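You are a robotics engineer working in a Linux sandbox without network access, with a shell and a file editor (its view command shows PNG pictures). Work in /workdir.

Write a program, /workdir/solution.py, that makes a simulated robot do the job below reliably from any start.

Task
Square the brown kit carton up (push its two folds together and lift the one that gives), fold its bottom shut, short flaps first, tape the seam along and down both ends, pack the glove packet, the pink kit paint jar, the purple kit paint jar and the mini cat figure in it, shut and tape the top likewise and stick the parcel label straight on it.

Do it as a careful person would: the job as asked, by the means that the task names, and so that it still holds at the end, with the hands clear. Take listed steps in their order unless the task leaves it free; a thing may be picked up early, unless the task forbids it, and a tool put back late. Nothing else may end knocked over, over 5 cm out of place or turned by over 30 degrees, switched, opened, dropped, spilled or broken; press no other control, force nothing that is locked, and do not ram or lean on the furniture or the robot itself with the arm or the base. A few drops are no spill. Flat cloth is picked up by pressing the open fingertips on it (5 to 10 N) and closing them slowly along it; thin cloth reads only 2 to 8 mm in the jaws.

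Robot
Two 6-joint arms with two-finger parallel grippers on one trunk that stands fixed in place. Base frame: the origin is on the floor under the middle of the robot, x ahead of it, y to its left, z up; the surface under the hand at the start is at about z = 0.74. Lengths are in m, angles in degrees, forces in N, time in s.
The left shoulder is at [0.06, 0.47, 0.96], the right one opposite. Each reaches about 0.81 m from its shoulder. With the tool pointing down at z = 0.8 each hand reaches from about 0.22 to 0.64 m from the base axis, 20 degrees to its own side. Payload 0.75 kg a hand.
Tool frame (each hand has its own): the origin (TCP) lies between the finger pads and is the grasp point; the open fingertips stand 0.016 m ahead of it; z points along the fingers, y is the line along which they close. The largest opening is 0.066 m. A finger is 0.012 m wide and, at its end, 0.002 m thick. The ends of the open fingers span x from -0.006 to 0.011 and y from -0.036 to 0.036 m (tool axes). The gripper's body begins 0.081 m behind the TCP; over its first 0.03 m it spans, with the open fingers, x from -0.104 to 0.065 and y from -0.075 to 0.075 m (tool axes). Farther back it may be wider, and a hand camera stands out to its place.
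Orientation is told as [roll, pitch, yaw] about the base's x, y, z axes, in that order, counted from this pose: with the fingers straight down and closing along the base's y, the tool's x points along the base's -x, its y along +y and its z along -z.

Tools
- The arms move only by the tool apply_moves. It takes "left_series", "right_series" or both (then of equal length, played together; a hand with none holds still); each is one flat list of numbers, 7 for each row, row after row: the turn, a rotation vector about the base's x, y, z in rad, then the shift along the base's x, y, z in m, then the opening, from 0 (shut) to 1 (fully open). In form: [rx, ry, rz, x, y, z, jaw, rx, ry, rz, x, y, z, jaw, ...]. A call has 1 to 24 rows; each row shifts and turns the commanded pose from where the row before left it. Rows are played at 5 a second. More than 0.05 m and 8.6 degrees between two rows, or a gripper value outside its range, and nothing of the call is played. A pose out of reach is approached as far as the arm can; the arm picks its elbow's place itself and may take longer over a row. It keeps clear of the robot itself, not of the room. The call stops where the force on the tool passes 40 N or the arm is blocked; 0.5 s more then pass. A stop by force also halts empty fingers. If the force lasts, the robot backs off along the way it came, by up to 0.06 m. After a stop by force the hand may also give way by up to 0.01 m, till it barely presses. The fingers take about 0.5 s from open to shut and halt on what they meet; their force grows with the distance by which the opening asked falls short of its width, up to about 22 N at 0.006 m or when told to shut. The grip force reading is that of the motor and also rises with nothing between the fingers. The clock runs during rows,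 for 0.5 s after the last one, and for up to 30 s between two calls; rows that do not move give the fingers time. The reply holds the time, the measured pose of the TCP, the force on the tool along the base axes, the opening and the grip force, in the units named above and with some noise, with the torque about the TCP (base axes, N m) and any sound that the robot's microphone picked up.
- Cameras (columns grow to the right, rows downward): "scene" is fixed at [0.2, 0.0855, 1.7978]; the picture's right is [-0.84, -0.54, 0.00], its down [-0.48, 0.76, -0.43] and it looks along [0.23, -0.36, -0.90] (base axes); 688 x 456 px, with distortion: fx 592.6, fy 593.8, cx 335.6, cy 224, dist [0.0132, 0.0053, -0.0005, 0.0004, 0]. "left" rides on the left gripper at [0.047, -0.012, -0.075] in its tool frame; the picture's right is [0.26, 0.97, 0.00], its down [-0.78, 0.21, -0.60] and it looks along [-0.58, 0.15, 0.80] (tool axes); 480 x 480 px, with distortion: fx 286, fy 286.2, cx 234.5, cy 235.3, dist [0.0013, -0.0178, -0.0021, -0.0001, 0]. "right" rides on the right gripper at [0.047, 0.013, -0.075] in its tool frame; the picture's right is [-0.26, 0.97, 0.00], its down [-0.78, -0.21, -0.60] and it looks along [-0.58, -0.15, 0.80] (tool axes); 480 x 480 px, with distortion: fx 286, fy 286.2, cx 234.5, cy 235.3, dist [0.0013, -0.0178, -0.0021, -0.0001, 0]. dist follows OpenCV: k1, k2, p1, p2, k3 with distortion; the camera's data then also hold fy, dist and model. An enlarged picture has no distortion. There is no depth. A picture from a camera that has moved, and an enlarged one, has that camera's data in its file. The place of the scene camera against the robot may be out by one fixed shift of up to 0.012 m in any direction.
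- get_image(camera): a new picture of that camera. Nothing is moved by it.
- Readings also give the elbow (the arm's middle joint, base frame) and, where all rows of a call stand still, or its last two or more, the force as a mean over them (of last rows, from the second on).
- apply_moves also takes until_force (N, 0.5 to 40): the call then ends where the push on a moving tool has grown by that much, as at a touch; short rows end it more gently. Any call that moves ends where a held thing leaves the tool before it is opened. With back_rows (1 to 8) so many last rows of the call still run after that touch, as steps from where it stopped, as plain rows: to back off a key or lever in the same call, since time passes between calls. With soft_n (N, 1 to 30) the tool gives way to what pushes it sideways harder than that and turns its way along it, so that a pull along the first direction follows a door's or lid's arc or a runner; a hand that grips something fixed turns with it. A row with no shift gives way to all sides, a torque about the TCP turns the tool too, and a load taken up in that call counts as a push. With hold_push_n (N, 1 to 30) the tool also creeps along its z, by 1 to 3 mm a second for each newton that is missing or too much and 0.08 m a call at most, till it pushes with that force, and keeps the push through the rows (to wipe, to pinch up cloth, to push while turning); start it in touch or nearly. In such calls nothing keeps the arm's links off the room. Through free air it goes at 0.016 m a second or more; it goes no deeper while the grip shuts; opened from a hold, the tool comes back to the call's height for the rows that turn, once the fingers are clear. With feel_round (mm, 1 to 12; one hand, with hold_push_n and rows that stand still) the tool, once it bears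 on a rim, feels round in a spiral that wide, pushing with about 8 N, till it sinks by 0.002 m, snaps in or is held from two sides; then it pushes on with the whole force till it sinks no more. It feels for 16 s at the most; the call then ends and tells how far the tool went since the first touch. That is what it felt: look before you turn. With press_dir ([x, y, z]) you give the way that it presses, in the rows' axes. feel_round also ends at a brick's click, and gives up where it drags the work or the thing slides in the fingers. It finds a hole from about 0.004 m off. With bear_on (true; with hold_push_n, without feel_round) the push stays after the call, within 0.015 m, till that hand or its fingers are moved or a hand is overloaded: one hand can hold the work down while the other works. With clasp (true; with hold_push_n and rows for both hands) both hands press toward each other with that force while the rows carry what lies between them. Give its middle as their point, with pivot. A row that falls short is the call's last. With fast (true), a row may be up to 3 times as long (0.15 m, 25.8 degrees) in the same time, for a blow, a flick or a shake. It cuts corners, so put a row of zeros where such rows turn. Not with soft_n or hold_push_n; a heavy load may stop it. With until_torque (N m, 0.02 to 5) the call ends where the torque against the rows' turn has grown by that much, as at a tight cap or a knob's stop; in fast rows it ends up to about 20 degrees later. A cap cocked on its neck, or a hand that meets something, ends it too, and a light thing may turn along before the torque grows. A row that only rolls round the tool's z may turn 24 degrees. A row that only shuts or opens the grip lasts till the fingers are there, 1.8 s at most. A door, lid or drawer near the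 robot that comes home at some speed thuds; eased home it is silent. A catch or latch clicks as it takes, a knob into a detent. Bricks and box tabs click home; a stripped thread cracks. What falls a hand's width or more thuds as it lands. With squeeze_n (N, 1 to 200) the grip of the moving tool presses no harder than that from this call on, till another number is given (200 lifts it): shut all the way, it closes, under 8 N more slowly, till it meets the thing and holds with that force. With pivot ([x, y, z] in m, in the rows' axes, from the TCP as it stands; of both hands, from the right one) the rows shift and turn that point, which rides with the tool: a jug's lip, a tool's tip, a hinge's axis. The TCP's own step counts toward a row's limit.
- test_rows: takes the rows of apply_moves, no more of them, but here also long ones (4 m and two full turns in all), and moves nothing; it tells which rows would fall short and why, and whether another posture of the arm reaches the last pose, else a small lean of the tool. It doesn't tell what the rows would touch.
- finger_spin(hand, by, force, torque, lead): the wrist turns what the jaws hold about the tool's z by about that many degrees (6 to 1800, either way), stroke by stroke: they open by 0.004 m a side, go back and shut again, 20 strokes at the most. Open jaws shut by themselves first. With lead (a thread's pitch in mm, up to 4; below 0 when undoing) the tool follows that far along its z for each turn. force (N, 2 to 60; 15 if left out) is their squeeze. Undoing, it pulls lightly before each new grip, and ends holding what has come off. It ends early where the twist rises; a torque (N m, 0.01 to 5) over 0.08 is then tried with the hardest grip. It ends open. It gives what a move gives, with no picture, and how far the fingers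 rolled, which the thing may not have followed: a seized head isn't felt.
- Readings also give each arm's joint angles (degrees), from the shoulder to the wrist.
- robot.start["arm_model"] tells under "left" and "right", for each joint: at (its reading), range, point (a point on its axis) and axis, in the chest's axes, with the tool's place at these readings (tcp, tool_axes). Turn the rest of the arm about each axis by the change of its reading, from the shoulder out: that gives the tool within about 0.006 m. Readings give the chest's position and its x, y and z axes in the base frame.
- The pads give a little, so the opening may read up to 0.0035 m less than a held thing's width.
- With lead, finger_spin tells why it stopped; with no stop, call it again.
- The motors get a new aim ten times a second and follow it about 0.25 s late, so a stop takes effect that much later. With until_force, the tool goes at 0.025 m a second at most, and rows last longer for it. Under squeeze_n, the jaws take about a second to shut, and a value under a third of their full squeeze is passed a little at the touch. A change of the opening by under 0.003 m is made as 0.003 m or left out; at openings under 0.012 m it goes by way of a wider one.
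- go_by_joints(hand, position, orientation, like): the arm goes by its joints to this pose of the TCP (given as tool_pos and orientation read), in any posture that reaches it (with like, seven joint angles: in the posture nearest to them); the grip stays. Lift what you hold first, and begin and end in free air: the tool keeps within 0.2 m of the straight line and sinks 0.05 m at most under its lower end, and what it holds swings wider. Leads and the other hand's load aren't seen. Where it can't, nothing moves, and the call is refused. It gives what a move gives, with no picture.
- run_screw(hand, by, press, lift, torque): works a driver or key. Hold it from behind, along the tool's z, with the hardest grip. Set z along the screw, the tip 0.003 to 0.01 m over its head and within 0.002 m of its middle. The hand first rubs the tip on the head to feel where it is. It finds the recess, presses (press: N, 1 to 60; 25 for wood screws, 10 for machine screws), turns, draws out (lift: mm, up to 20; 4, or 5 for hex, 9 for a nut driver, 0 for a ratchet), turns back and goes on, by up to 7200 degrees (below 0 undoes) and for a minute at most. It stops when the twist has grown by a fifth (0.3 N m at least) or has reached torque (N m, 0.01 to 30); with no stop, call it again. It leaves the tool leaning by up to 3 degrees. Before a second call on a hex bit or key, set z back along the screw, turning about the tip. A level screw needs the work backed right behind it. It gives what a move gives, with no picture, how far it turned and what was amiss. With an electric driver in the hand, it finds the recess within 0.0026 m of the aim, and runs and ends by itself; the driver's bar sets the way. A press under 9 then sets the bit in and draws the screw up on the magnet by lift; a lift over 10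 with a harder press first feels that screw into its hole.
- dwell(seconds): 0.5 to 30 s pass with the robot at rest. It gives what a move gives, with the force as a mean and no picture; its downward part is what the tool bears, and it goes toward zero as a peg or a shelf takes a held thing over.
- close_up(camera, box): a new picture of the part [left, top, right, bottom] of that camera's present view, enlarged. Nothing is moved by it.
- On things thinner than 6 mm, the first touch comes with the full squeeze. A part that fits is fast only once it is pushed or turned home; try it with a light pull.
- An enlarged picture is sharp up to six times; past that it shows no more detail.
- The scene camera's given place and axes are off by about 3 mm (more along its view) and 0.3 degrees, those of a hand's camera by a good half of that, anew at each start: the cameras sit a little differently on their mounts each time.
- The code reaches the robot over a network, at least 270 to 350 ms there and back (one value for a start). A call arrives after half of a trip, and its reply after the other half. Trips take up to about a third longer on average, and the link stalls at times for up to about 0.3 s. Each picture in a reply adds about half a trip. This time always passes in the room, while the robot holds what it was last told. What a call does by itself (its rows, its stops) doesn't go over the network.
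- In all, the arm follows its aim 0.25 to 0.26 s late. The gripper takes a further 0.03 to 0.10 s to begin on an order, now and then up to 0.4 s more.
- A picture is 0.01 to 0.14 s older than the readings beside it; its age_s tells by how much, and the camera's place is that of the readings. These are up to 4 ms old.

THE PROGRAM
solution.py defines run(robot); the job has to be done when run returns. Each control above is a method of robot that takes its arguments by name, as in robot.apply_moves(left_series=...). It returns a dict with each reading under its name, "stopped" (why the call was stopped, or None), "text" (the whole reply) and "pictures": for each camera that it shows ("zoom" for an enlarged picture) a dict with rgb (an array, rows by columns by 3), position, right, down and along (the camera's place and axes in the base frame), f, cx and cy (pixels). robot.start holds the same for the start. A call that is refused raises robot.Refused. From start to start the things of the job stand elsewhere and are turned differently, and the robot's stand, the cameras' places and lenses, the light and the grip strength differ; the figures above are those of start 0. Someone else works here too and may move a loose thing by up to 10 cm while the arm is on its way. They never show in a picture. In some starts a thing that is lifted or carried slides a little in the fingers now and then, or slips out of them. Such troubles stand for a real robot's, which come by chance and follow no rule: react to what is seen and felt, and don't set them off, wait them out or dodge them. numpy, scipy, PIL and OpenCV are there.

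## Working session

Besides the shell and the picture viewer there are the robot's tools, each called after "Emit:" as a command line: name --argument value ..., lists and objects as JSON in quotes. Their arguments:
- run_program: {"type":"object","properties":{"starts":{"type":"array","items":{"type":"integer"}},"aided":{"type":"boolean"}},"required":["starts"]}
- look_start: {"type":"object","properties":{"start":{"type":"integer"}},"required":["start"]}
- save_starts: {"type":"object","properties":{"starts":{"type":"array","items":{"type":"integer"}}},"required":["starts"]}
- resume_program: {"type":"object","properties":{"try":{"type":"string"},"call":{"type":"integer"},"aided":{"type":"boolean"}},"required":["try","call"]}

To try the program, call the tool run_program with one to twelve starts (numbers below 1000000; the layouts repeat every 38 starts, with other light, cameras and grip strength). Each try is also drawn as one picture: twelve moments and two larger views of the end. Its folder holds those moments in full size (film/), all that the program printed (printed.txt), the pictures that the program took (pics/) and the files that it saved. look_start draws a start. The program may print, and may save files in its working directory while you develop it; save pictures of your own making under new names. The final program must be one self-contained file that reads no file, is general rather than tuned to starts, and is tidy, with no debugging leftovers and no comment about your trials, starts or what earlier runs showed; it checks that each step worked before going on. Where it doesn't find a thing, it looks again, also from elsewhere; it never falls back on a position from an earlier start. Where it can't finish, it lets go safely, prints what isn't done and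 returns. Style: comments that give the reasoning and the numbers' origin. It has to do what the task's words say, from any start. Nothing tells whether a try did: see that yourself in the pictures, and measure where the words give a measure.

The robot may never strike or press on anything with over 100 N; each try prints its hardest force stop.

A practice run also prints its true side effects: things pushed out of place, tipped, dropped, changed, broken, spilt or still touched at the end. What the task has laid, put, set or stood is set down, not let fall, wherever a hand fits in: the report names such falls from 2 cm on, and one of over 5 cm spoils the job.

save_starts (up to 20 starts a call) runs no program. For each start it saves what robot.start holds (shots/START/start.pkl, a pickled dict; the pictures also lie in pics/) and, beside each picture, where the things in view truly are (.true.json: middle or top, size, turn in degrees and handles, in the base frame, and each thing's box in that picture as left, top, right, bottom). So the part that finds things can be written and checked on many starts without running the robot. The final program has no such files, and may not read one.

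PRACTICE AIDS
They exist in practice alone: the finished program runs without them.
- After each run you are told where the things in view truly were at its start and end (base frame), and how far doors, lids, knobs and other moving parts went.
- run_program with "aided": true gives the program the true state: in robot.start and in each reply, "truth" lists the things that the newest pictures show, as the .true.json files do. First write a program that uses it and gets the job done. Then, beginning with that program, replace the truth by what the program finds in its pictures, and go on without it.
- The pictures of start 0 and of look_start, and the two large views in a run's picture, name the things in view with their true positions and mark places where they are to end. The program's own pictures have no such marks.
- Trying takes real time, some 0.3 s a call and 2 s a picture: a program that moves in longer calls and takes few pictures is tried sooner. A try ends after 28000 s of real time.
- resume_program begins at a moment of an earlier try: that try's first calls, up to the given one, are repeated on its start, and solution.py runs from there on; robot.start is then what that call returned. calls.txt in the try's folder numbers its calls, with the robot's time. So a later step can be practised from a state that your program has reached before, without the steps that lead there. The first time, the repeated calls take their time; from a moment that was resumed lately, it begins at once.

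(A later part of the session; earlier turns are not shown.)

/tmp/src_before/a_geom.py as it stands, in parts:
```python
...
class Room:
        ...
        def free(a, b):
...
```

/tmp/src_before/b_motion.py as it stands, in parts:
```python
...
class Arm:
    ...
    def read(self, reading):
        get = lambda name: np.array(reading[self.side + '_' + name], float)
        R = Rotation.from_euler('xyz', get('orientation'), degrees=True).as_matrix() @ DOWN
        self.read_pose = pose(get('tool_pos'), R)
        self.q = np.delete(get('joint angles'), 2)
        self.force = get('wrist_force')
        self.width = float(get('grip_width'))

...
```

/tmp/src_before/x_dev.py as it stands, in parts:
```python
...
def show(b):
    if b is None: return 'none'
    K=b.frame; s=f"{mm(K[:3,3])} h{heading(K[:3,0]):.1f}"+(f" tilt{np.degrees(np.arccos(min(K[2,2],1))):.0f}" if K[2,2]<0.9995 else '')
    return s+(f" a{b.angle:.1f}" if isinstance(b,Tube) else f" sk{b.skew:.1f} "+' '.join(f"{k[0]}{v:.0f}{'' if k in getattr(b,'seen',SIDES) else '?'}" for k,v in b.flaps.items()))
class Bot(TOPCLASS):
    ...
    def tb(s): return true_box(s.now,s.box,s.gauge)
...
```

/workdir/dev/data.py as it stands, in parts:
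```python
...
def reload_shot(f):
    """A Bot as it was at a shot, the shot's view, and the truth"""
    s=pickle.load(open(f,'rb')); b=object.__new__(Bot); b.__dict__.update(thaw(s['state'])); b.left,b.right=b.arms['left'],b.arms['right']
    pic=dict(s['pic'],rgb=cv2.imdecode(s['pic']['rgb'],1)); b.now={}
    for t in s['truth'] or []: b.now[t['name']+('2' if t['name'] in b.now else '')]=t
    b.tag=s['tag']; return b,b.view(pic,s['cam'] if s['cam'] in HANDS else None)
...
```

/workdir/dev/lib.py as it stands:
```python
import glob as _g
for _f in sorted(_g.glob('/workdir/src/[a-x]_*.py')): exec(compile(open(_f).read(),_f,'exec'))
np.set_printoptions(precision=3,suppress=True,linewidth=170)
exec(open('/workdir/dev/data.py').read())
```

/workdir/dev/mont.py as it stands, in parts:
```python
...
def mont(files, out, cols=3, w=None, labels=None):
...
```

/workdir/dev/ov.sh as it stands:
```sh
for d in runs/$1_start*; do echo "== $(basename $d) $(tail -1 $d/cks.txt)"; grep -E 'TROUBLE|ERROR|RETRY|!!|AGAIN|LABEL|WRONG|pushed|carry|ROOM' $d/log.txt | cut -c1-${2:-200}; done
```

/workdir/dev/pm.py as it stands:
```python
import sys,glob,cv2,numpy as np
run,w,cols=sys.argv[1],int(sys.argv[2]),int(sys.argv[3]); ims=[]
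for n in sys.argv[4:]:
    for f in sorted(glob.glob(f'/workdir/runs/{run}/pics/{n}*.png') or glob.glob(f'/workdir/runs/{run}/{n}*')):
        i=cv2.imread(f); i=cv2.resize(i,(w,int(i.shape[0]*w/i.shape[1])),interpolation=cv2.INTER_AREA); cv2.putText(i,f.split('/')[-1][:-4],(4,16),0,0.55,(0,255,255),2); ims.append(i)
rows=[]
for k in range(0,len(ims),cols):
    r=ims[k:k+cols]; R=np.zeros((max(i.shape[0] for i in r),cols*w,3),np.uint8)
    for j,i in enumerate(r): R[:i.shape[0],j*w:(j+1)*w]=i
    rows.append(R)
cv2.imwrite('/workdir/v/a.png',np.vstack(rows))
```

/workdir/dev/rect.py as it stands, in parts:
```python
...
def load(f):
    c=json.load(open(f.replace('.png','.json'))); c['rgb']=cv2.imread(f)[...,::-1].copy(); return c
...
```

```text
truly, at the end (base frame, m): brown kit carton middle [0.424, -0.255, 0.742], turned -90.0 degrees; glove packet middle [0.4, 0.017, 0.753], turned 10.0 degrees; brown kit carton inside top [0.379, -0.255, 0.818], turned -90.0 degrees; kit paint jar middle [0.482, 0.177, 0.765], turned -88.0 degrees; kit paint jar middle [0.306, 0.015, 0.765], turned -105.0 degrees; mini cat figure middle [0.401, 0.197, 0.778], turned -173.0 degrees; parcel label middle [0.544, 0.045, 0.815], turned -90.0 degrees; brown kit carton back bottom flap middle [0.335, -0.405, 0.751], turned to 0.0 degrees (shut 90.0, open 0.0); brown kit carton back wall middle [0.424, -0.405, 0.751], turned to 178.0 degrees (shut 90.0, open 0.0); red tape gun middle [0.438, -0.676, 0.769], turned 10.0 degrees; brown kit carton back top flap middle [0.513, -0.405, 0.751], turned to 0.0 degrees (shut 90.0, open 0.0); brown kit carton front bottom flap middle [0.335, -0.255, 0.742], turned to 0.0 degrees (shut 90.0, open 0.0); brown kit carton left bottom flap middle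 [0.339, -0.22, 0.748], turned to 0.0 degrees (shut 90.0, open 0.0); brown kit carton left wall middle [0.424, -0.22, 0.748], turned to 2.0 degrees (shut 90.0, open 0.0); label feeder middle [0.57, 0.045, 0.777], turned -90.0 degrees
truly, parts that move: brown kit carton left bottom flap turns from 90 (shut) to 0 (open) degrees: 0 at the start, 0 to 0 on the way, 0 at the end; brown kit carton left wall turns from 90 (shut) to 0 (open) degrees: 2 at the start, 2 to 2 on the way, 2 at the end; brown kit carton front bottom flap turns from 90 (shut) to 0 (open) degrees: 0 at the start, 0 to 0 on the way, 0 at the end; brown kit carton left top flap turns from 90 (shut) to 0 (open) degrees: 0 at the start, 0 to 0 on the way, 0 at the end; brown kit carton front top flap turns from 90 (shut) to 0 (open) degrees: 0 at the start, 0 to 0 on the way, 0 at the end; brown kit carton back bottom flap turns from 90 (shut) to 0 (open) degrees: 0 at the start, 0 to 0 on the way, 0 at the end; brown kit carton back wall turns from 90 (shut) to 0 (open) degrees: 178 at the start, 178 to 178 on the way, 178 at the end; brown kit carton back top flap turns from 90 (shut) to 0 (open) degrees: 0 at the start, 0 to 0 on the way, 0 at the end

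start 256: the program ran to its end; ended at 2154 s after 1080 calls; force stops 0; side effects: none; picture: runs/129_start256/film.png
truly, at the start (base frame, m): brown kit carton middle [0.383, -0.104, 0.742], turned -55.0 degrees; glove packet middle [0.408, 0.203, 0.753], turned 128.0 degrees; brown kit carton inside top [0.346, -0.129, 0.818], turned -55.0 degrees; kit paint jar middle [0.544, 0.03, 0.765], turned -161.0 degrees; kit paint jar middle [0.431, 0.341, 0.765], turned -88.0 degrees; mini cat figure middle [0.505, 0.353, 0.778], turned -16.0 degrees; parcel label middle [0.512, 0.186, 0.815], turned -96.0 degrees; label feeder middle [0.538, 0.183, 0.777], turned -96.0 degrees; brown kit carton left wall middle [0.363, -0.075, 0.748], turned to 2.0 degrees (shut 90.0, open 0.0); brown kit carton left bottom flap middle [0.293, -0.123, 0.748], turned to 0.0 degrees (shut 90.0, open 0.0); brown kit carton left top flap middle [0.433, -0.027, 0.748], turned to 0.0 degrees (shut 90.0, open 0.0); brown kit carton front bottom flap middle [0.31, -0.154, 0.742], turned to 0.0 degrees (shut 90.0, open 0.0); brown kit carton front top flap middle [0.456, -0.054, 0.742], turned to 0.0 degrees (shut 90.0, open 0.0); brown kit carton back wall middle [0.468, -0.227, 0.751], turned to 178.0 degrees (shut 90.0, open 0.0); brown kit carton back bottom flap middle [0.395, -0.278, 0.751], turned to 0.0 degrees (shut 90.0, open 0.0); brown kit carton back top flap middle [0.541, -0.177, 0.751], turned to 0.0 degrees (shut 90.0, open 0.0)
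truly, at the end (base frame, m): brown kit carton middle [0.297, -0.157, 0.792], turned 121.0 degrees; mini cat figure middle [0.364, -0.119, 0.782], turned 121.0 degrees; parcel label middle [0.391, -0.097, 0.846], turned -149.0 degrees; red tape gun middle [0.443, -0.435, 0.769], turned 12.0 degrees; brown kit carton left top flap middle [0.398, -0.179, 0.839], turned to 90.3 degrees (shut 90.0, open 0.0); brown kit carton front top flap middle [0.33, -0.137, 0.843], turned to 90.2 degrees (shut 90.0, open 0.0); brown kit carton left wall middle [0.419, -0.21, 0.792], turned to 87.5 degrees (shut 90.0, open 0.0); brown kit carton right wall middle [0.303, -0.019, 0.792], turned to 87.5 degrees (shut 90.0, open 0.0); brown kit carton right top flap middle [0.324, -0.051, 0.839], turned to 90.1 degrees (shut 90.0, open 0.0); label feeder middle [0.538, 0.183, 0.777], turned -96.0 degrees; brown kit carton back top flap middle [0.392, -0.092, 0.843], turned to 90.3 degrees (shut 90.0, open 0.0); brown kit carton back wall middle [0.425, -0.072, 0.792], turned to 92.5 degrees (shut 90.0, open 0.0)
truly, parts that move: brown kit carton left wall turns from 90 (shut) to 0 (open) degrees: 2 at the start, 2 to 135 on the way, 87.5 at the end; brown kit carton left bottom flap turns from 90 (shut) to 0 (open) degrees: 0 at the start, 0 to 155.5 on the way, 91 at the end; brown kit carton left top flap turns from 90 (shut) to 0 (open) degrees: 0 at the start, -2.4 to 154.1 on the way, 90.3 at the end; brown kit carton front bottom flap turns from 90 (shut) to 0 (open) degrees: 0 at the start, -2 to 90.4 on the way, 90 at the end; brown kit carton front top flap turns from 90 (shut) to 0 (open) degrees: 0 at the start, -101.7 to 90.3 on the way, 90.2 at the end; brown kit carton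 back wall turns from 90 (shut) to 0 (open) degrees: 178 at the start, 45 to 178 on the way, 92.5 at the end; brown kit carton back bottom flap turns from 90 (shut) to 0 (open) degrees: 0 at the start, -9.6 to 90.4 on the way, 90 at the end; brown kit carton back top flap turns from 90 (shut) to 0 (open) degrees: 0 at the start, -101.4 to 90.3 on the way, 90.3 at the end

start 257: the program ran to its end; ended at 316 s after 125 calls; force stops 0; side effects: none; picture: runs/129_start257/film.png
truly, at the start (base frame, m): brown kit carton middle [0.422, -0.236, 0.742], turned -58.0 degrees; glove packet middle [0.328, 0.167, 0.753], turned -9.0 degrees; brown kit carton inside top [0.384, -0.259, 0.818], turned -58.0 degrees; kit paint jar middle [0.502, -0.039, 0.765], turned 161.0 degrees; kit paint jar middle [0.382, 0.315, 0.765], turned -118.0 degrees; mini cat figure middle [0.384, -0.018, 0.778], turned -10.0 degrees; parcel label middle [0.431, 0.119, 0.815], turned -93.0 degrees; brown kit carton left wall middle [0.404, -0.206, 0.748], turned to 2.0 degrees (shut 90.0, open 0.0); brown kit carton left bottom flap middle [0.332, -0.251, 0.748], turned to 0.0 degrees (shut 90.0, open 0.0); brown kit carton front bottom flap middle [0.347, -0.282, 0.742], turned to 0.0 degrees (shut 90.0, open 0.0); brown kit carton left top flap middle [0.476, -0.161, 0.748], turned to 0.0 degrees (shut 90.0, open 0.0); brown kit carton front top flap middle [0.498, -0.189, 0.742], turned to 0.0 degrees (shut 90.0, open 0.0); label feeder middle [0.457, 0.118, 0.777], turned -93.0 degrees; brown kit carton back wall middle [0.501, -0.363, 0.751], turned to 178.0 degrees (shut 90.0, open 0.0); brown kit carton back bottom flap middle [0.426, -0.41, 0.751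], turned to 0.0 degrees (shut 90.0, open 0.0); brown kit carton back top flap middle [0.577, -0.317, 0.751], turned to 0.0 degrees (shut 90.0, open 0.0)
truly, at the end (base frame, m): brown kit carton middle [0.422, -0.236, 0.742], turned -58.0 degrees; glove packet middle [0.446, 0.404, 0.753], turned 0.0 degrees; brown kit carton inside top [0.384, -0.259, 0.818], turned -58.0 degrees; kit paint jar middle [0.561, 0.43, 0.765], turned 121.0 degrees; kit paint jar middle [0.382, 0.315, 0.765], turned -118.0 degrees; mini cat figure middle [0.327, 0.391, 0.778], turned 170.0 degrees; parcel label middle [0.431, 0.119, 0.815], turned -93.0 degrees; label feeder middle [0.457, 0.118, 0.777], turned -93.0 degrees; brown kit carton left top flap middle [0.476, -0.161, 0.748], turned to 0.0 degrees (shut 90.0, open 0.0); brown kit carton left wall middle [0.404, -0.206, 0.748], turned to 2.0 degrees (shut 90.0, open 0.0); brown kit carton front top flap middle [0.498, -0.189, 0.742], turned to 0.0 degrees (shut 90.0, open 0.0); brown kit carton left bottom flap middle [0.332, -0.251, 0.748], turned to 0.0 degrees (shut 90.0, open 0.0); brown kit carton front bottom flap middle [0.347, -0.282, 0.742], turned to 0.0 degrees (shut 90.0, open 0.0)
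truly, parts that move: brown kit carton left wall turns from 90 (shut) to 0 (open) degrees: 2 at the start, 2 to 2 on the way, 2 at the end; brown kit carton left bottom flap turns from 90 (shut) to 0 (open) degrees: 0 at the start, 0 to 0 on the way, 0 at the end; brown kit carton front bottom flap turns from 90 (shut) to 0 (open) degrees: 0 at the start, 0 to 0 on the way, 0 at the end; brown kit carton left top flap turns from 90 (shut) to 0 (open) degrees: 0 at the start, 0 to 0 on the way, 0 at the end; brown kit carton front top flap turns from 90 (shut) to 0 (open) degrees: 0 at the start, 0 to 0 on the way, 0 at the end; brown kit carton back wall turns from 90 (shut) to 0 (open) degrees: 178 at the start, 178 to 178 on the way, 178 at the end; brown kit carton back bottom flap turns from 90 (shut) to 0 (open) degrees: 0 at the start, 0 to 0 on the way, 0 at the end; brown kit carton back top flap turns from 90 (shut) to 0 (open) degrees: 0 at the start, 0 to 0 on the way, 0 at the end

start 258: the program ran to its end; ended at 2522 s after 1229 calls; force stops 0; side effects: none; picture: runs/129_start258/film.png
truly, at the start (base frame, m): brown kit carton middle [0.443, -0.301, 0.742], turned -104.0 degrees; glove packet middle [0.321, 0.128, 0.753], turned -11.0 degrees; brown kit carton inside top [0.4, -0.29, 0.818], turned -104.0 degrees; kit paint jar middle [0.33, -0.113, 0.765], turned -42.0 degrees; kit paint jar middle [0.531, 0.176, 0.765], turned -106.0 degrees; mini cat figure middle [0.515, -0.133, 0.778], turned -91.0 degrees; parcel label middle [0.474, 0.006, 0.815], turned -58.0 degrees; brown kit carton back wall middle [0.405, -0.446, 0.751], turned to 178.0 degrees (shut 90.0, open 0.0); brown kit carton left wall middle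 [0.452, -0.267, 0.748], turned to 2.0 degrees (shut 90.0, open 0.0); brown kit carton front top flap middle [0.529, -0.323, 0.742], turned to 0.0 degrees (shut 90.0, open 0.0); brown kit carton left top flap middle [0.534, -0.288, 0.748], turned to 0.0 degrees (shut 90.0, open 0.0); brown kit carton back top flap middle [0.491, -0.468, 0.751], turned to 0.0 degrees (shut 90.0, open 0.0); brown kit carton front bottom flap middle [0.357, -0.278, 0.742], turned to 0.0 degrees (shut 90.0, open 0.0); brown kit carton left bottom flap middle [0.369, -0.245, 0.748], turned to 0.0 degrees (shut 90.0, open 0.0); brown kit carton back bottom flap middle [0.319, -0.424, 0.751], turned to 0.0 degrees (shut 90.0, open 0.0); leaflet middle [0.718, -0.347, 0.873], turned -91.0 degrees
truly, at the end (base frame, m): brown kit carton middle [0.299, -0.164, 0.792], turned 125.0 degrees; mini cat figure middle [0.365, -0.125, 0.782], turned 123.0 degrees; parcel label middle [0.388, -0.103, 0.845], turned -145.0 degrees; brown kit carton left top flap middle [0.401, -0.18, 0.839], turned to 90.9 degrees (shut 90.0, open 0.0); brown kit carton front top flap middle [0.33, -0.143, 0.843], turned to 90.2 degrees (shut 90.0, open 0.0); brown kit carton left wall middle [0.424, -0.21, 0.792], turned to 87.7 degrees (shut 90.0, open 0.0); brown kit carton right wall middle [0.297, -0.026, 0.792], turned to 87.7 degrees (shut 90.0, open 0.0); brown kit carton right top flap middle [0.32, -0.057, 0.839], turned to 90.6 degrees (shut 90.0, open 0.0); brown kit carton back top flap middle [0.391, -0.094, 0.843], turned to 90.3 degrees (shut 90.0, open 0.0); label feeder middle [0.498, 0.028, 0.777], turned -61.0 degrees; red tape gun middle [0.475, -0.712, 0.769], turned 32.0 degrees; brown kit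 carton back wall middle [0.422, -0.072, 0.792], turned to 92.3 degrees (shut 90.0, open 0.0)
truly, parts that move: brown kit carton back wall turns from 90 (shut) to 0 (open) degrees: 178 at the start, 45 to 178 on the way, 92.3 at the end; brown kit carton left wall turns from 90 (shut) to 0 (open) degrees: 2 at the start, 2 to 135 on the way, 87.7 at the end; brown kit carton front top flap turns from 90 (shut) to 0 (open) degrees: 0 at the start, -99.9 to 90.4 on the way, 90.2 at the end; brown kit carton left top flap turns from 90 (shut) to 0 (open) degrees: 0 at the start, -2 to 150.5 on the way, 90.9 at the end; brown kit carton back top flap turns from 90 (shut) to 0 (open) degrees: 0 at the start, -99.8 to 90.4 on the way, 90.3 at the end; brown kit carton front bottom flap turns from 90 (shut) to 0 (open) degrees: 0 at the start, -0.5 to 90.5 on the way, 90 at the end; brown kit carton left bottom flap turns from 90 (shut) to 0 (open) degrees: 0 at the start, -0.6 to 156.3 on the way, 89.9 at the end; brown kit carton back bottom flap turns from 90 (shut) to 0 (open) degrees: 0 at the start, -10.2 to 90.5 on the way, 90 at the end

start 259: the program ran to its end; ended at 2135 s after 1218 calls; force stops 0; side effects: none; picture: runs/129_start259/film.png
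truly, at the start (base frame, m): brown kit carton middle [0.386, -0.28, 0.742], turned -61.0 degrees; glove packet middle [0.331, -0.059, 0.753], turned -159.0 degrees; brown kit carton inside top [0.347, -0.301, 0.818], turned -61.0 degrees; kit paint jar middle [0.467, 0.012, 0.765], turned 171.0 degrees; kit paint jar middle [0.323, 0.225, 0.765], turned -114.0 degrees; mini cat figure middle [0.49, -0.06, 0.778], turned -172.0 degrees; parcel label middle [0.427, 0.132, 0.815], turned -81.0 degrees; label feeder middle [0.453, 0.136, 0.777], turned -81.0 degrees; brown kit carton left wall middle [0.369, -0.249, 0.748], turned to 2.0 degrees (shut 90.0, open 0.0); brown kit carton left bottom flap middle [0.295, -0.289, 0.748], turned to 0.0 degrees (shut 90.0, open 0.0); brown kit carton front bottom flap middle [0.308, -0.322, 0.742], turned to 0.0 degrees (shut 90.0, open 0.0); brown kit carton left top flap middle [0.444, -0.208, 0.748], turned to 0.0 degrees (shut 90.0, open 0.0); brown kit carton front top flap middle [0.464, -0.237, 0.742], turned to 0.0 degrees (shut 90.0, open 0.0); brown kit carton back wall middle [0.458, -0.411, 0.751], turned to 178.0 degrees (shut 90.0, open 0.0); brown kit carton back bottom flap middle [0.379, -0.454, 0.751], turned to 0.0 degrees (shut 90.0, open 0.0); brown kit carton back top flap middle [0.536, -0.369, 0.751], turned to 0.0 degrees (shut 90.0, open 0.0)
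truly, at the end (base frame, m): brown kit carton middle [0.299, -0.159, 0.792], turned 127.0 degrees; mini cat figure middle [0.363, -0.121, 0.782], turned -56.0 degrees; parcel label middle [0.385, -0.09, 0.846], turned -143.0 degrees; label feeder middle [0.454, 0.146, 0.777], turned -82.0 degrees; brown kit carton left top flap middle [0.402, -0.17, 0.838], turned to 92.0 degrees (shut 90.0, open 0.0); brown kit carton front top flap middle [0.329, -0.136, 0.843], turned to 90.3 degrees (shut 90.0, open 0.0); brown kit carton left wall middle [0.426, -0.2, 0.792], turned to 87.8 degrees (shut 90.0, open 0.0); brown kit carton right top flap middle [0.315, -0.051, 0.839], turned to 90.1 degrees (shut 90.0, open 0.0); brown kit carton right wall middle [0.292, -0.021, 0.792], turned to 87.8 degrees (shut 90.0, open 0.0); brown kit carton back top flap middle [0.388, -0.085, 0.843], turned to 90.3 degrees (shut 90.0, open 0.0); brown kit carton back wall middle [0.418, -0.062, 0.792], turned to 92.2 degrees (shut 90.0, open 0.0)
truly, parts that move: brown kit carton left wall turns from 90 (shut) to 0 (open) degrees: 2 at the start, 2 to 135 on the way, 87.8 at the end; brown kit carton left bottom flap turns from 90 (shut) to 0 (open) degrees: 0 at the start, 0 to 153.7 on the way, 89.8 at the end; brown kit carton front bottom flap turns from 90 (shut) to 0 (open) degrees: 0 at the start, -1.2 to 90.5 on the way, 90 at the end; brown kit carton left top flap turns from 90 (shut) to 0 (open) degrees: 0 at the start, -1.1 to 152.5 on the way, 92 at the end; brown kit carton front top flap turns from 90 (shut) to 0 (open) degrees: 0 at the start, -100.6 to 90.4 on the way, 90.3 at the end; brown kit carton back wall turns from 90 (shut) to 0 (open) degrees: 178 at the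 start, 45 to 178 on the way, 92.2 at the end; brown kit carton back bottom flap turns from 90 (shut) to 0 (open) degrees: 0 at the start, -9.7 to 90.4 on the way, 90 at the end; brown kit carton back top flap turns from 90 (shut) to 0 (open) degrees: 0 at the start, -99.9 to 90.4 on the way, 90.3 at the end

start 260: the program ran to its end; ended at 2549 s after 1276 calls; force stops 0; side effects: none; picture: runs/129_start260/film.png
truly, at the start (base frame, m): brown kit carton middle [0.531, -0.296, 0.742], turned -72.0 degrees; glove packet middle [0.381, -0.085, 0.753], turned -146.0 degrees; brown kit carton inside top [0.488, -0.31, 0.818], turned -72.0 degrees; kit paint jar middle [0.557, -0.031, 0.765], turned -141.0 degrees; kit paint jar middle [0.373, 0.179, 0.765], turned -76.0 degrees; mini cat figure middle [0.537, -0.126, 0.778], turned 79.0 degrees; parcel label middle [0.545, 0.103, 0.815], turned -104.0 degrees; brown kit carton left bottom flap middle [0.439, -0.29, 0.748], turned to 0.0 degrees (shut 90.0, open 0.0); brown kit carton front bottom flap middle [0.446, -0.324, 0.742], turned to 0.0 degrees (shut 90.0, open 0.0); label feeder middle [0.571, 0.097, 0.777], turned -104.0 degrees; brown kit carton left wall middle [0.52, -0.263, 0.748], turned to 2.0 degrees (shut 90.0, open 0.0); brown kit carton back bottom flap middle [0.494, -0.467, 0.751], turned to 0.0 degrees (shut 90.0, open 0.0); brown kit carton left top flap middle [0.6, -0.236, 0.748], turned to 0.0 degrees (shut 90.0, open 0.0); brown kit carton back wall middle [0.578, -0.439, 0.751], turned to 178.0 degrees (shut 90.0, open 0.0); brown kit carton right bottom flap middle [0.508, -0.499, 0.744], turned to -0.0 degrees (shut 90.0, open 0.0); brown kit carton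 front top flap middle [0.615, -0.268, 0.742], turned to 0.0 degrees (shut 90.0, open 0.0)
truly, at the end (base frame, m): brown kit carton middle [0.307, -0.163, 0.792], turned 125.0 degrees; mini cat figure middle [0.367, -0.121, 0.782], turned -51.0 degrees; parcel label middle [0.395, -0.1, 0.846], turned -145.0 degrees; brown kit carton right wall middle [0.305, -0.025, 0.792], turned to 87.4 degrees (shut 90.0, open 0.0); brown kit carton right top flap middle [0.327, -0.055, 0.839], turned to 90.0 degrees (shut 90.0, open 0.0); red tape gun middle [0.45, -0.677, 0.769], turned -12.0 degrees; label feeder middle [0.571, 0.097, 0.777], turned -104.0 degrees; brown kit carton back top flap middle [0.398, -0.092, 0.843], turned to 90.3 degrees (shut 90.0, open 0.0); brown kit carton back wall middle [0.429, -0.07, 0.792], turned to 92.6 degrees (shut 90.0, open 0.0)
truly, parts that move: brown kit carton left bottom flap turns from 90 (shut) to 0 (open) degrees: 0 at the start, 0 to 154 on the way, 90 at the end; brown kit carton front bottom flap turns from 90 (shut) to 0 (open) degrees: 0 at the start, -0.1 to 90.4 on the way, 90 at the end; brown kit carton left wall turns from 90 (shut) to 0 (open) degrees: 2 at the start, 2 to 135 on the way, 87.4 at the end; brown kit carton back bottom flap turns from 90 (shut) to 0 (open) degrees: 0 at the start, -6.6 to 90.4 on the way, 90 at the end; brown kit carton left top flap turns from 90 (shut) to 0 (open) degrees: 0 at the start, -0.5 to 154.2 on the way, 90 at the end; brown kit carton back wall turns from 90 (shut) to 0 (open) degrees: 178 at the start, 45 to 178 on the way, 92.6 at the end; brown kit carton right bottom flap turns from 90 (shut) to 0 (open) degrees: -0 at the start, -0 to 155.9 on the way, 89.9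 at the end; brown kit carton front top flap turns from 90 (shut) to 0 (open) degrees: 0 at the start, -101 to 90.3 on the way, 90.2 at the end
```

```bash
cd /workdir; sh dev/ov.sh 129 220; for d in runs/129_start*; do echo "== $d"; grep -E "^[0-9]+ (tape )" $d/log.txt | cut -c1-150 | sed -E 's/S -?[0-9]+(,-?[0-9]+){6,}/S ok/'; done; cat runs/129_start255/printed.txt | tail -5
```

```text
== 129_start220 make_room 171 377
41 ROOM (0.19, 0)
114 AGAIN cat figure [307, -3, 778] [2, -2, 2]
114 carry left cat  False [532, 282, 778] lean 0
151 AGAIN label feeder [474, 9, 815] [0, 3, 0]
171 pushed [-8, 18, 0] -3
TROUBLE square_up Trouble('the carton is not to be seen as it should stand') square_up>insist>find_box>find_box 
== 129_start234 put_back 1119 2371
120 AGAIN cat figure [447, 172, 778] [5, -3, -5]
721 AGAIN cat figure [448, 170, 778] [2, -4, -5]
721 carry left cat  False [314, -30, 781] lean 8
1087 AGAIN label feeder [606, 169, 815] [1, -1, 0]
1119 LABEL ([2, -27, 1], -1, 0)
== 129_start237 put_back 1042 2212
154 !!  row 1 (right ) at 46 N  square_up>insist>feel_table>lower
663 AGAIN cat figure [354, 346, 778] [6, -2, 9]
663 carry left cat  False [316, -34, 781] lean 0
1042 LABEL ([-4, -31, 2], 0, 0)
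== 129_start246 put_back 1074 2150
58 AGAIN cat figure [472, 10, 778] [-1, -3, 8]
58 carry left cat  False [448, 390, 778] lean 16
75 carry left purp False [328, 426, 765] lean 0
635 AGAIN cat figure [450, 390, 778] [0, -5, -6]
635 carry left cat  False [314, -31, 781] lean 8
987 !!  row 11 (right ): the held thing left the tool seal>tape_end>insist>return_gun>travel
988 RETRY Trying again, as the tape gun has slipped out of the fingers. step>return_gun>check_gun
1005 AGAIN tape gun [524, -503, 769] [0, 0, 2]
1015 !!  row 3 (right ): the held thing left the tool seal>tape_end>move_gun>insist>take_gun>lift_gun>shift
1074 LABEL ([3, -31, 2], 0, 0)
== 129_start253 put_back 982 2003
982 LABEL ([3, -29, 1], 0, 0)
== 129_start254 put_back 962 1745
962 LABEL ([-1, -31, 2], 0, 0)
== 129_start255 
== 129_start256 put_back 1080 2154
41 ROOM (0, 0.1)
473 !!  row 3 (right ): the held thing left the tool seal>tape_end>insist>return_gun
619 AGAIN pink jar [266, 372, 765] [-4, -2]
619 carry left pink False [365, -27, 768] lean 8
671 AGAIN cat figure [510, 354, 778] [-5, 0, 1]
671 carry left cat  False [318, -32, 781] lean 8
1056 LABEL ([0, -35, 2], 0, 0)
== 129_start257 survey 55 133
54 AGAIN cat figure [383, -14, 778] [-1, 4, -5]
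55 ROOM (0.035, 0)
TROUBLE make_room Trouble('the left hand has no room') make_room>push_feeder>push_feeder>best>best 
== 129_start258 put_back 1229 2521
41 ROOM (0.19, 0)
52 !!  row 3 (left ): the held thing left the tool make_room>clear_table>carry>pick>shift
53 !!  row 1 (left ): the held thing left the tool make_room>clear_table>carry>pick>shift>regain
71 AGAIN glove packet [326, 130, 753] [1, -1, -1]
71 carry left glov False [340, 306, 753] lean 0
147 AGAIN cat figure [304, 0, 778] [2, -3, 2]
147 carry left cat  False [532, 294, 778] lean 0
202 pushed [2, 18, 0] -3
592 RETRY Trying again, as the tape does not stick to the seam. step>tape>tape>tape_seam
1211 LABEL ([-3, -31, 2], 0, 0)
1229 pushed [3, -1, 0] -3
== 129_start259 put_back 1218 2134
41 ROOM (0.035, 0)
89 AGAIN cat figure [491, -62, 778] [-1, -2, -8]
89 carry left cat  False [532, 282, 778] lean 34
165 pushed [-5, 2, 0] -2
477 RETRY Trying again, as the tape does not stick to the seam. step>tape>tape>tape_seam
838 AGAIN cat figure [533, 278, 778] [-3, -4, 3]
838 carry left cat  False [315, -30, 781] lean 0
1200 LABEL ([1, -33, 3], 0, 0)
1218 pushed [4, -1, 0] -1
== 129_start260 put_back 1276 2548
69 AGAIN pink jar [555, -30, 765] [-2, 1]
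69 carry left pink False [328, 330, 765] lean 44
96 AGAIN pink jar [555, -30, 765] [-2, 1]
96 carry left pink False [328, 330, 765] lean 44
134 AGAIN cat figure [534, -126, 778] [-3, 0, -4]
134 carry right cat  False [304, 20, 778] lean 8
242 AGAIN cat figure [305, 17, 778] [-2, -4, -4]
242 carry left cat  False [352, 282, 778] lean 0
891 AGAIN cat figure [351, 282, 778] [-3, -3, -4]
891 carry left cat  False [318, -33, 781] lean 0
1276 LABEL ([-2, -31, 2], 0, 0)
== runs/129_start220
== runs/129_start234
388 tape  F -38,-31,-10,10 S ok | lat,rot [-8, -1] [-1, 1]
501 tape  F -38,-31,-10 S ok | lat,rot [-16, -1] [-7, 1]
930 tape  F -52 snap-45,-45,-38,-10 S ok | lat,rot [-11, -1] [-4, 1]
1064 tape  F -52 snap-45,-45,-31,-10,10 S ok | lat,rot [0, 0] [7, 1]
== runs/129_start237
401 tape  F -31,-17,4 S ok | lat,rot [-2, -1] [10, 5]
509 tape  F -38,-24,-3,17 S ok | lat,rot [-1, -1] [6, 4]
870 tape  F -52 snap-31,-31,-10,18 S ok | lat,rot [-4, -1] [12, 9]
996 tape  F -52 snap-31,-31,-17,11 S ok | lat,rot [-1, 0] [14, 7]
== runs/129_start246
375 tape  F -38,-31,-10 S ok | lat,rot [4, 0] [10, 1]
485 tape  F -38,-31,-10 S ok | lat,rot [3, -1] [11, 1]
842 tape  F -52 snap-45,-45,-31,-10 S ok | lat,rot [-1, 0] [5, 1]
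985 tape  F -52 snap-45,-45,-31,-10 S ok | lat,rot [-4, 0] [4, 2]
== runs/129_start253
342 tape  F -38,-24,-3,17 S ok | lat,rot [-5, -1] [0, 2]
465 tape  F -38,-31,-10 S ok | lat,rot [-9, -1] [-1, 1]
814 tape  F -52 snap-45,-45,-31,-10,10 S ok | lat,rot [-4, -1] [2, 2]
938 tape  F -52 snap-45,-45,-31,-10,10 S ok | lat,rot [-8, -1] [2, 2]
== runs/129_start254
337 tape  F -38,-24,-10,10 S ok | lat,rot [-1, 0] [2, 1]
448 tape  F -38,-31,-10 S ok | lat,rot [-7, 0] [-1, 1]
793 tape  F -52 snap-45,-45,-31,-10 S ok | lat,rot [-2, 0] [1, 1]
917 tape  F -52 snap-45,-45,-38,-3 S ok | lat,rot [-6, 0] [-2, 1]
== runs/129_start255
== runs/129_start256
357 tape  F -38,-24,-3 S ok | lat,rot [-2, -1] [5, 2]
468 tape  F -38,-24,-10 S ok | lat,rot [-6, -1] [2, 2]
880 tape  F -52 snap-38,-38,-17,-3,17 S ok | lat,rot [-1, -1] [10, 5]
1008 tape  F -52 snap-38,-38,-31,-10,10 S ok | lat,rot [-3, -1] [5, 2]
== runs/129_start257
== runs/129_start258
456 tape  F -31,-17,4 S ok | lat,rot [-1, -1] [13, 3]
592 tape  F -38,-24,-3,17 S -90,-72,-54,-37,-19,32 S snap-80 S | lat,rot [6, -1] [14, 4]
674 tape  F -38,-24,-3 S ok | lat,rot [1, -1] [10, 3]
1043 tape  F -52 snap-45,-45,-31,-10 S ok | lat,rot [-4, -1] [3, 1]
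1168 tape  F -52 snap-45,-45,-24,-10,10 S ok | lat,rot [-5, 0] [8, 2]
== runs/129_start259
477 tape  F -38,-24,-3 S -99,-81,-63,-37 S | lat,rot [5, -1] [14, 2]
560 tape  F -38,-31,-10 S ok | lat,rot [3, -1] [8, 1]
682 tape  F -38,-31,-10 S ok S 23,40,57,74,91 | lat,rot [-4, -1] [7, 1]
1041 tape  F -52 snap-45,-45,-31,-3 S ok | lat,rot [-1, -1] [8, 1]
1160 tape  F -52 snap-45,-45,-31,-10 S ok | lat,rot [0, -1] [11, 1]
== runs/129_start260
586 tape  F -38,-24,-3 S ok | lat,rot [-10, -1] [-3, 2]
691 tape  F -31,-17,4,24 S ok | lat,rot [-7, -1] [1, 4]
1101 tape  F -52 snap-45,-45,-31,-3 S ok | lat,rot [-5, -1] [1, 2]
1223 tape  F -52,-45 snap-31,-31,-10,11 S ok | lat,rot [-7, -1] [4, 7]tail: cannot open 'runs/129_start255/cks.txt' for reading: No such file or directory
grep: runs/129_start255/log.txt: No such file or directory
grep: runs/129_start255/log.txt: No such file or directory
```

```bash
cd /workdir; ls runs/129_start255 | head -8; cat runs/129_start255/printed.txt; tail -5 runs/129_start255/calls.txt | cut -c1-200; echo; cut -c1-200 runs/129_start257/log.txt; tail -8 runs/129_start257/moves.txt | cut -c1-160; echo; cut -c1-200 runs/129_start220/log.txt | tail -5; grep -h "tape gun" shots/30/pics/*.true.json | head -2; python3 - <<'E'
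import json,glob
for f in glob.glob('/workdir/shots/30/pics/*.true.json'):
    d=json.load(open(f)); d=d if isinstance(d,list) else d.get('things',d)
    print([ (t['centre'],t['yaw']) for t in d if 'gun' in t['name']])
E
```

```text
calls.txt
film
film.png
pics
printed.txt
shot_0003.pkl
shot_0004.pkl
shot_0005.pkl
48 109.3 s apply_moves
49 109.6 s get_image
50 113.7 s apply_moves
51 114.2 s get_image
52 117.5 s apply_moves

54 AGAIN cat figure [383, -14, 778] [-1, 4, -5]
flat [364, -140, 740] h-58.3 a2.0 gauge [0, 0, 0] 0.0 edges 0.224 0.468 labe[0, 1, 0] tape? pink[-1, 2] purp[0, 1] glov[0, 1, 0] cat [-1, 4, -5]
55 ROOM (0.035, 0)
122 check labe None [-19, 21, -90]
124 check labe None [0, 3, 1]
TROUBLE make_room Trouble('the left hand has no room') make_room>push_feeder>push_feeder>best>best 
99 make_room>clear_table>carry>release>shift L[3, 0, -1]w50.4 R[-4, -3, -2]w65.9 none
104 make_room>clear_table>carry>pick L[-2, -1, 0]w65.9 R[-4, -3, -2]w65.9 [365, -142, 740] h-58.4 a2.0
105 make_room>clear_table>carry>pick>descend L[-3, -2, -1]w65.9 R[-4, -3, -2]w65.9 [365, -142, 740] h-58.4 a2.0
109 make_room>clear_table>carry>pick>shift L[-2, -1, -8]w44.0 R[-4, -3, -2]w65.9 [365, -142, 740] h-58.4 a2.0
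112 make_room>clear_table>carry>descend L[-2, 1, 2]w44.0 R[-4, -3, -2]w65.9 none
115 make_room>clear_table>carry L[7, 1, 8]w44.2 R[-4, -3, -2]w65.9 none
117 make_room>clear_table>carry>release>shift L[3, 3, -1]w55.0 R[-4, -3, -2]w65.9 none
119 make_room>clear_table>carry>release>shift L[4, 1, -2]w64.0 R[-4, -3, -2]w65.9 none

151 AGAIN label feeder [474, 9, 815] [0, 3, 0]
151 check labe None [0, 3, 0]
171 pushed [-8, 18, 0] -3
188 square_up none
TROUBLE square_up Trouble('the carton is not to be seen as it should stand') square_up>insist>find_box>find_box 
[]
[]
[]
```

```bash
cd /workdir; cat > /tmp/v1.py <<'E'
exec(open('/workdir/dev/lib.py').read())
ims=[]
for f in ['129_start257/shot_0122','129_start257/shot_0124']+[x[14:-4] for x in sorted(glob.glob('/workdir/runs/129_start220/shot_01[78]*'))][-7:]:
    b,v=reload_shot('/workdir/runs/'+f+'.pkl'); print(f,b.tag,show(b.box),'|',show(b.tb()),v.T[:3,3])
    im=np.clip(v.rgb*(0.6+0.4*v.free[...,None]),0,255).astype(np.uint8)
    ims.append(im)
mont(ims,3,500)
E
OMP_NUM_THREADS=1 python3 /tmp/v1.py; head -12 runs/129_start255/calls.txt | cut -c1-60| tr '\n' ';'; ls runs/129_start255/shot* | wc -l; python3 dev/pm.py 2>&1 | tail -1
```

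```text
129_start257/shot_0122 make_room>push_feeder>check_place [364, -140, 740] h-58.3 a2.0 | [365, -142, 740] h-58.4 a2.0 [ 0.091 -0.848  1.403]
129_start257/shot_0124 make_room>push_feeder>check_place [364, -140, 740] h-58.3 a2.0 | [365, -142, 746] h-58.5 tilt4 a2.0 [ 0.091 -0.848  1.403]
129_start220/shot_0171 make_room>push_feeder>check_place [472, -190, 740] h-104.1 a2.0 | none [-0.142 -1.043  1.68 ]
129_start220/shot_0184 square_up>insist [512, -14, 740] h-104.1 a2.0 | none [-0.142 -1.043  1.68 ]
129_start220/shot_0185 square_up>insist [512, -14, 740] h-104.1 a2.0 | none [-0.142 -1.043  1.68 ]
129_start220/shot_0186 square_up>insist [512, -14, 740] h-104.1 a2.0 | none [-0.142 -1.043  1.68 ]
129_start220/shot_0187 square_up>insist [512, -14, 740] h-104.1 a2.0 | none [-0.142 -1.043  1.68 ]
129_start220/shot_0188 square_up>insist [512, -14, 740] h-104.1 a2.0 | none [-0.142 -1.043  1.68 ]
129_start220/shot_0189  [512, -14, 740] h-104.1 a2.0 | none [-0.142 -1.043  1.68 ]
1 1.9 s go_by_joints;2 4.0 s go_by_joints;3 4.3 s get_image;4 5.0 s close_up;5 5.6 s close_up;6 9.3 s apply_moves;7 9.7 s get_image;8 14.4 s apply_moves;9 14.9 s get_image;10 16.8 s apply_moves;11 17.2 s get_image;12 20.6 s apply_moves;23
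IndexError: list index out of range
```

View /workdir/v/a.png

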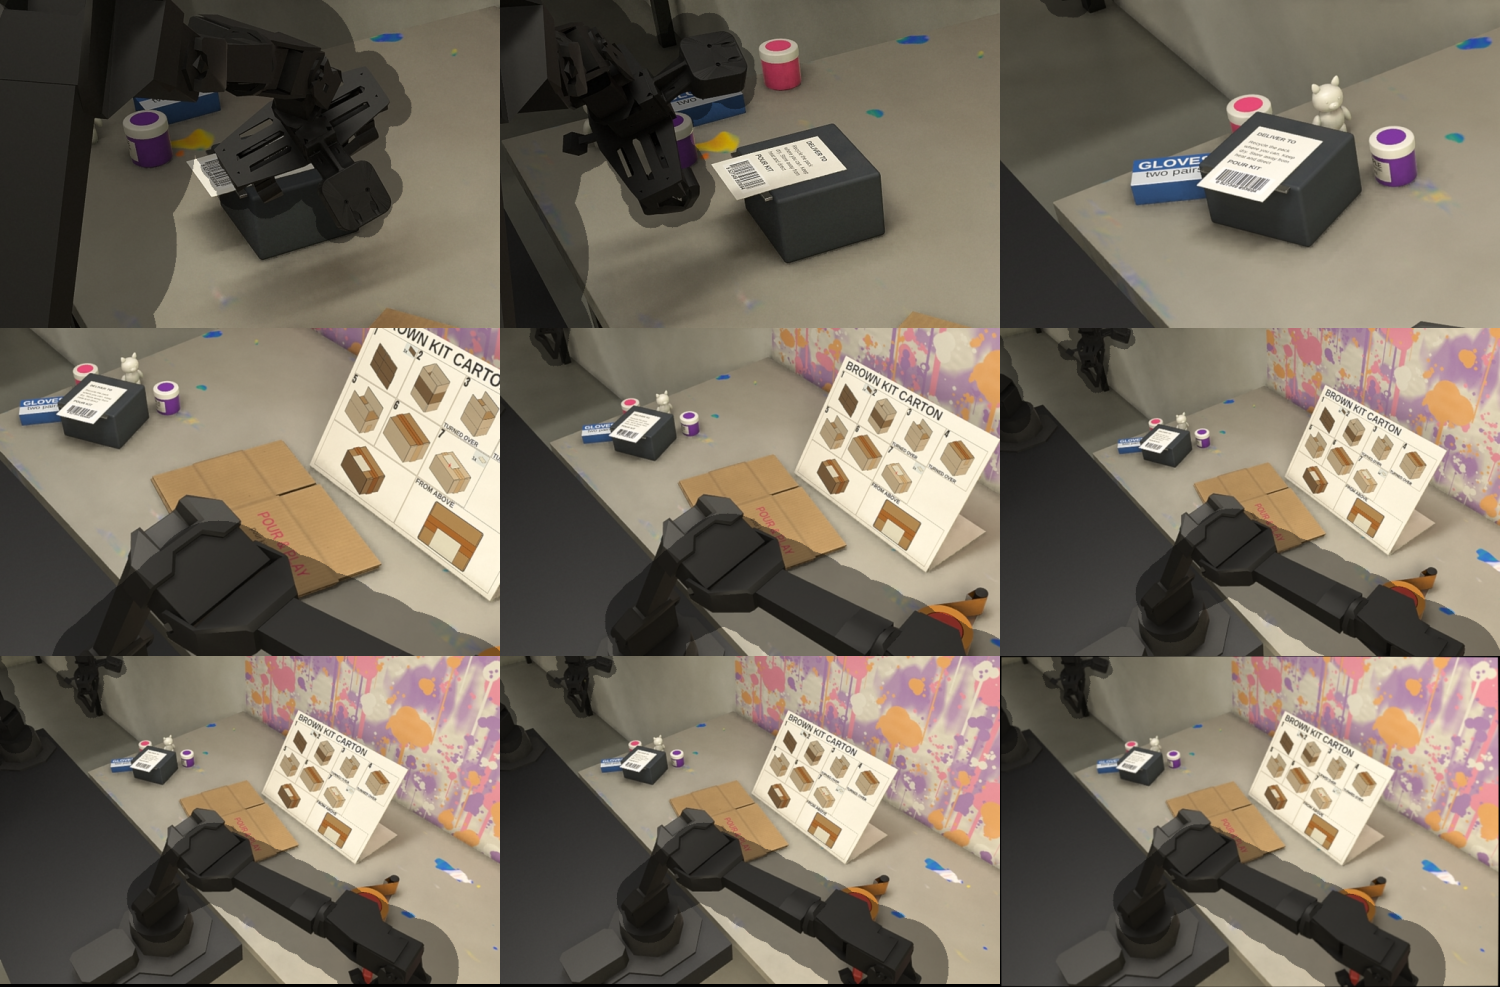

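```bash
cd /workdir; sed -n 1,279p src/a_geom.py | grep -v "^$" | sed -n '60,260p'
```

```text
    return pose(p, np.column_stack([np.cross(y, z), y, z]))
def fingers(tip, z, y):
    """The same for the point between the fingertips, which is 16 mm ahead of the TCP."""
    T = tool(tip, z, y)
    return shifted(T, -T[:3, :3] @ vec(0.003, 0, 0.016))
def turn_between(A, B):
    """The rotation vector, in rad about the base's axes, that takes pose A to pose B."""
    return Rotation.from_matrix(B[:3, :3] @ A[:3, :3].T).as_rotvec()
def between(A, B, share):
    R = spin(share * np.degrees(turn_between(A, B))) @ A[:3, :3]
    return pose(A[:3, 3] + share * (B[:3, 3] - A[:3, 3]), R)
# ---------------------------------------------------------------- the arms
# Link lengths and joint ranges are those of robot.start["arm_model"]. Its third joint is
# fixed, which leaves six; the left arm is the mirror image of the right one.
SHOULDER = {'left': vec(0.06, 0.47, 0.96), 'right': vec(0.06, -0.47, 0.96)}
MIRROR = {'left': vec(-1, 1, 1, -1, 1, -1), 'right': np.ones(6)}
UPPER_ARM, FOREARM, HAND = np.hypot(0.3, 0.06), 0.3, 0.2
CRANK = np.degrees(np.arctan2(0.06, 0.3))
LOWEST = vec(-175, -104, 2, -175, -105, -175)
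HIGHEST = vec(175, 70, 178, 175, 126, 175)
def links(side, q):
    """The tool's pose, the elbow, the wrist and the six joint axes at the joint angles q."""
    q = q * MIRROR[side]
    waist = rot(Z, q[0])
    elbow = SHOULDER[side] + waist @ rot(Y, q[1] + CRANK)[:, 2] * UPPER_ARM
    fore = waist @ rot(Y, q[1] + q[2])
    wrist = elbow + fore[:, 2] * FOREARM
    rolled = fore @ rot(Z, q[3])
    R = rolled @ rot(Y, q[4]) @ rot(Z, q[5])
    axes = np.array([Z, waist[:, 1], waist[:, 1], fore[:, 2], rolled[:, 1], R[:, 2]])
    return pose(wrist + R[:, 2] * HAND, R), elbow, wrist, axes * MIRROR[side][:, None]
def fk(side, q):
    return links(side, q)[0]
def ik(side, T, give=1e-6):
    """The joint angles for the tool pose T, or None if the arm would miss it by more than give.
    The wrist is always bent the same way, since rows can't take it through its straight pose."""
    w = T[:3, 3] - HAND * T[:3, 2] - SHOULDER[side]
    out = np.hypot(w[0], w[1])
    c = np.clip((w @ w - UPPER_ARM ** 2 - FOREARM ** 2) / (2 * UPPER_ARM * FOREARM), -1, 0.97)
    lean = heading([w[2], out]) - heading([UPPER_ARM + FOREARM * c, FOREARM * np.sqrt(1 - c * c)])
    lean = min(lean, HIGHEST[1] + CRANK - 1e-6)
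    fore = vec(w[2] - UPPER_ARM * cos(lean), out - UPPER_ARM * sin(lean))
    pitch = heading(fore) % 360
    M = (rot(Z, heading(w)) @ rot(Y, pitch)).T @ T[:3, :3]
    wrist = heading(M[:, 2]), np.degrees(np.arccos(np.clip(M[2, 2], -1, 1))), heading([-M[2, 0], M[2, 1]])
    q = vec(heading(w), lean - CRANK, pitch - lean + CRANK, *wrist) * MIRROR[side]
    return q if abs(norm(fore) - FOREARM) < give and (q >= LOWEST).all() and (q <= HIGHEST).all() else None
# ---------------------------------------------------------------- room to move
# The hand is taken as points on a few solids, measured in the scene camera's pictures and
# checked against the gripper's given size. Everything else is taken as boxes.
def solid(near, far, step=0.009):
    """Points on the skin between two rectangles (z, x from, x to, y from, y to) across the tool."""
    points = []
    count = int(abs(near[0] - far[0]) / step) + 2
    for k, (z, x0, x1, y0, y1) in enumerate(np.linspace(near, far, count)):
        xs, ys = (np.linspace(a, b, int(abs(b - a) / step) + 2) for a, b in ((x0, x1), (y0, y1)))
        points += [(x, y, z) for x in xs for y in ys if k in (0, count - 1) or x in (x0, x1) or y in (y0, y1)]
    return np.array(points)
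FINGER = np.vstack([solid((0.016, -0.0015, 0.008, 0, 0.002), (-0.04, -0.023, 0.022, 0, 0.022)),
                    solid((-0.048, -0.023, 0.022, 0, 0.023), (-0.081, -0.022, 0.014, 0, 0.028), 0.014)])
PALM = np.vstack([solid((-0.081, -0.028, 0.01, -0.075, 0.075), (-0.106, -0.028, 0.01, -0.075, 0.075), 0.012),
                  solid((-0.083, -0.035, 0.02, -0.03, 0.03), (-0.2, -0.025, 0.025, -0.03, 0.03), 0.018),
                  solid((-0.097, -0.104, -0.075, -0.022, 0.022), (-0.135, -0.095, -0.03, -0.022, 0.022), 0.014)])
LENS = solid((-0.072, 0.043, 0.06, 0.005, 0.024), (-0.092, 0.04, 0.065, 0.005, 0.024), 0.01)
LINK_RADIUS = 0.045
def hand_points(side, width):
    """The gripper in the tool's frame, with the fingers that far apart."""
    finger = FINGER + Y * width / 2
    return np.vstack([finger, finger * vec(1, -1, 1), PALM, LENS * vec(1, 1 if side == 'right' else -1, 1)])
def link_points(side, q):
    """Points along the middle of the upper arm and the forearm."""
    _, elbow, wrist, _ = links(side, q)
    return np.vstack([np.linspace(SHOULDER[side], elbow, 7), np.linspace(elbow, wrist, 10)])
def gap(points, boxes):
    """The least distance from the points to boxes given as (pose, size); below 0 inside one."""
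    least = 0.1
    middle = points.mean(0)
    spread = np.sqrt(((points - middle) ** 2).sum(1).max())
    for T, size in boxes:
        half = np.asarray(size) / 2
        if (np.abs((middle - T[:3, 3]) @ T[:3, :3]) - half).max() - spread < least:
            d = np.abs((points - T[:3, 3]) @ T[:3, :3]) - half
            d = d[d.max(1) < max(least, 0)]
            if len(d):
                least = min(least, (np.linalg.norm(np.maximum(d, 0), axis=1) + np.minimum(d.max(1), 0)).min())
    return least
def slack(side, q):
    """How far an arm is from stretching, from its joints' ends and from a straight wrist, where
    it would have to whirl. One degree counts as 2 mm."""
    stretch = norm(links(side, q)[2] - SHOULDER[side])
    return min(0.595 - stretch, 0.002 * min(np.minimum(q - LOWEST, HIGHEST - q).min(), q[4] - 8))
# The table, at its largest, and the arms' platform.
FURNITURE = [(pose((0.65, 0, TABLE - 0.1)), (1.0, 3.0, 0.2)), (pose((-0.04, 0, 0.635)), (0.446, 1.3, 0.4))]
class Room:
    """What one arm has to keep clear of: the furniture, some boxes and the other arm."""
    def __init__(self, arm, other, boxes, width, beside=None):
        self.arm, self.boxes = arm, FURNITURE + list(boxes)
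        self.points = np.vstack([hand_points(arm.side, width), arm.load])
        track = [other.aim] if beside is None else [other.joints_for(T) for T in beside]
        points = np.vstack([hand_points(other.side, other.width), other.load])
        self.hand = cKDTree(np.vstack([at(other.true_pose(q), points) for q in track]))
        self.limb = cKDTree(np.vstack([link_points(other.side, q + other.zero) for q in track]))
    def clearance(self, q):
        points = at(self.arm.true_pose(q), self.points)
        limb = link_points(self.arm.side, q + self.arm.zero)
        near = lambda tree, some: tree.query(some, distance_upper_bound=0.15)[0].min()
        # Both arms may be out of place, so they keep 8 mm more from each other than from things.
        arms = min(near(self.hand, points[::4]), near(self.limb, limb) - 2 * LINK_RADIUS,
                   min(near(self.limb, points[::4]), near(self.hand, limb)) - LINK_RADIUS) - 0.008
        return min(arms, gap(points, self.boxes), gap(limb[4:], self.boxes) - LINK_RADIUS)
    def route(self, start, goal):
        """Joint angles to pass on the way, found by growing a random tree from either end."""
        ends = [(q, self.clearance(q)) for q in (start, goal)]
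        def free(a, b):
            count = int(np.abs(b - a).max() / 2.5) + 2
            for k in sorted(range(1, count + 1), key=lambda k: -(k & -k)):
                q = a + (b - a) * k / count
                # 25 mm in the open, less where the way begins or ends close to something.
                need = min([0.025] + [had - 0.003 + 0.001 * np.abs(q - end).max() for end, had in ends])
                if self.clearance(q) < need:
                    return False
            return True
        if free(start, goal):
            return [goal]
        random = np.random.default_rng(0)
        trees = [[start]], [[goal]]
        for n in range(400):
            scatter = min(6 + n / 4, 35)
            via = start + (goal - start) * random.uniform(-0.1, 1.1)
            via = via + scatter * (random.normal(size=6) * vec(0.6, 0.6, 0.6, 1, 1, 1) - vec(0, 0.6, 0, 0, 0, 0))
            via = np.clip(via, np.maximum(LOWEST, vec(-175, -80, 20, -175, 12, -175)), HIGHEST - 5)
            if self.clearance(via) < 0.025:
                continue
            joined = []
            for tree in trees:
                nearest = sorted(tree[1:], key=lambda way: np.abs(way[-1] - via).sum())[:2]
                joined.append(next((way for way in tree[:1] + nearest if free(way[-1], via)), None))
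            if all(way is not None for way in joined):
                return joined[0][1:] + [via] + joined[1][::-1]
            for tree, way in zip(trees, joined):
                if way is not None:
                    tree.append(way + [via])
        raise Trouble(f'the {self.arm.side} hand finds no free way')
```

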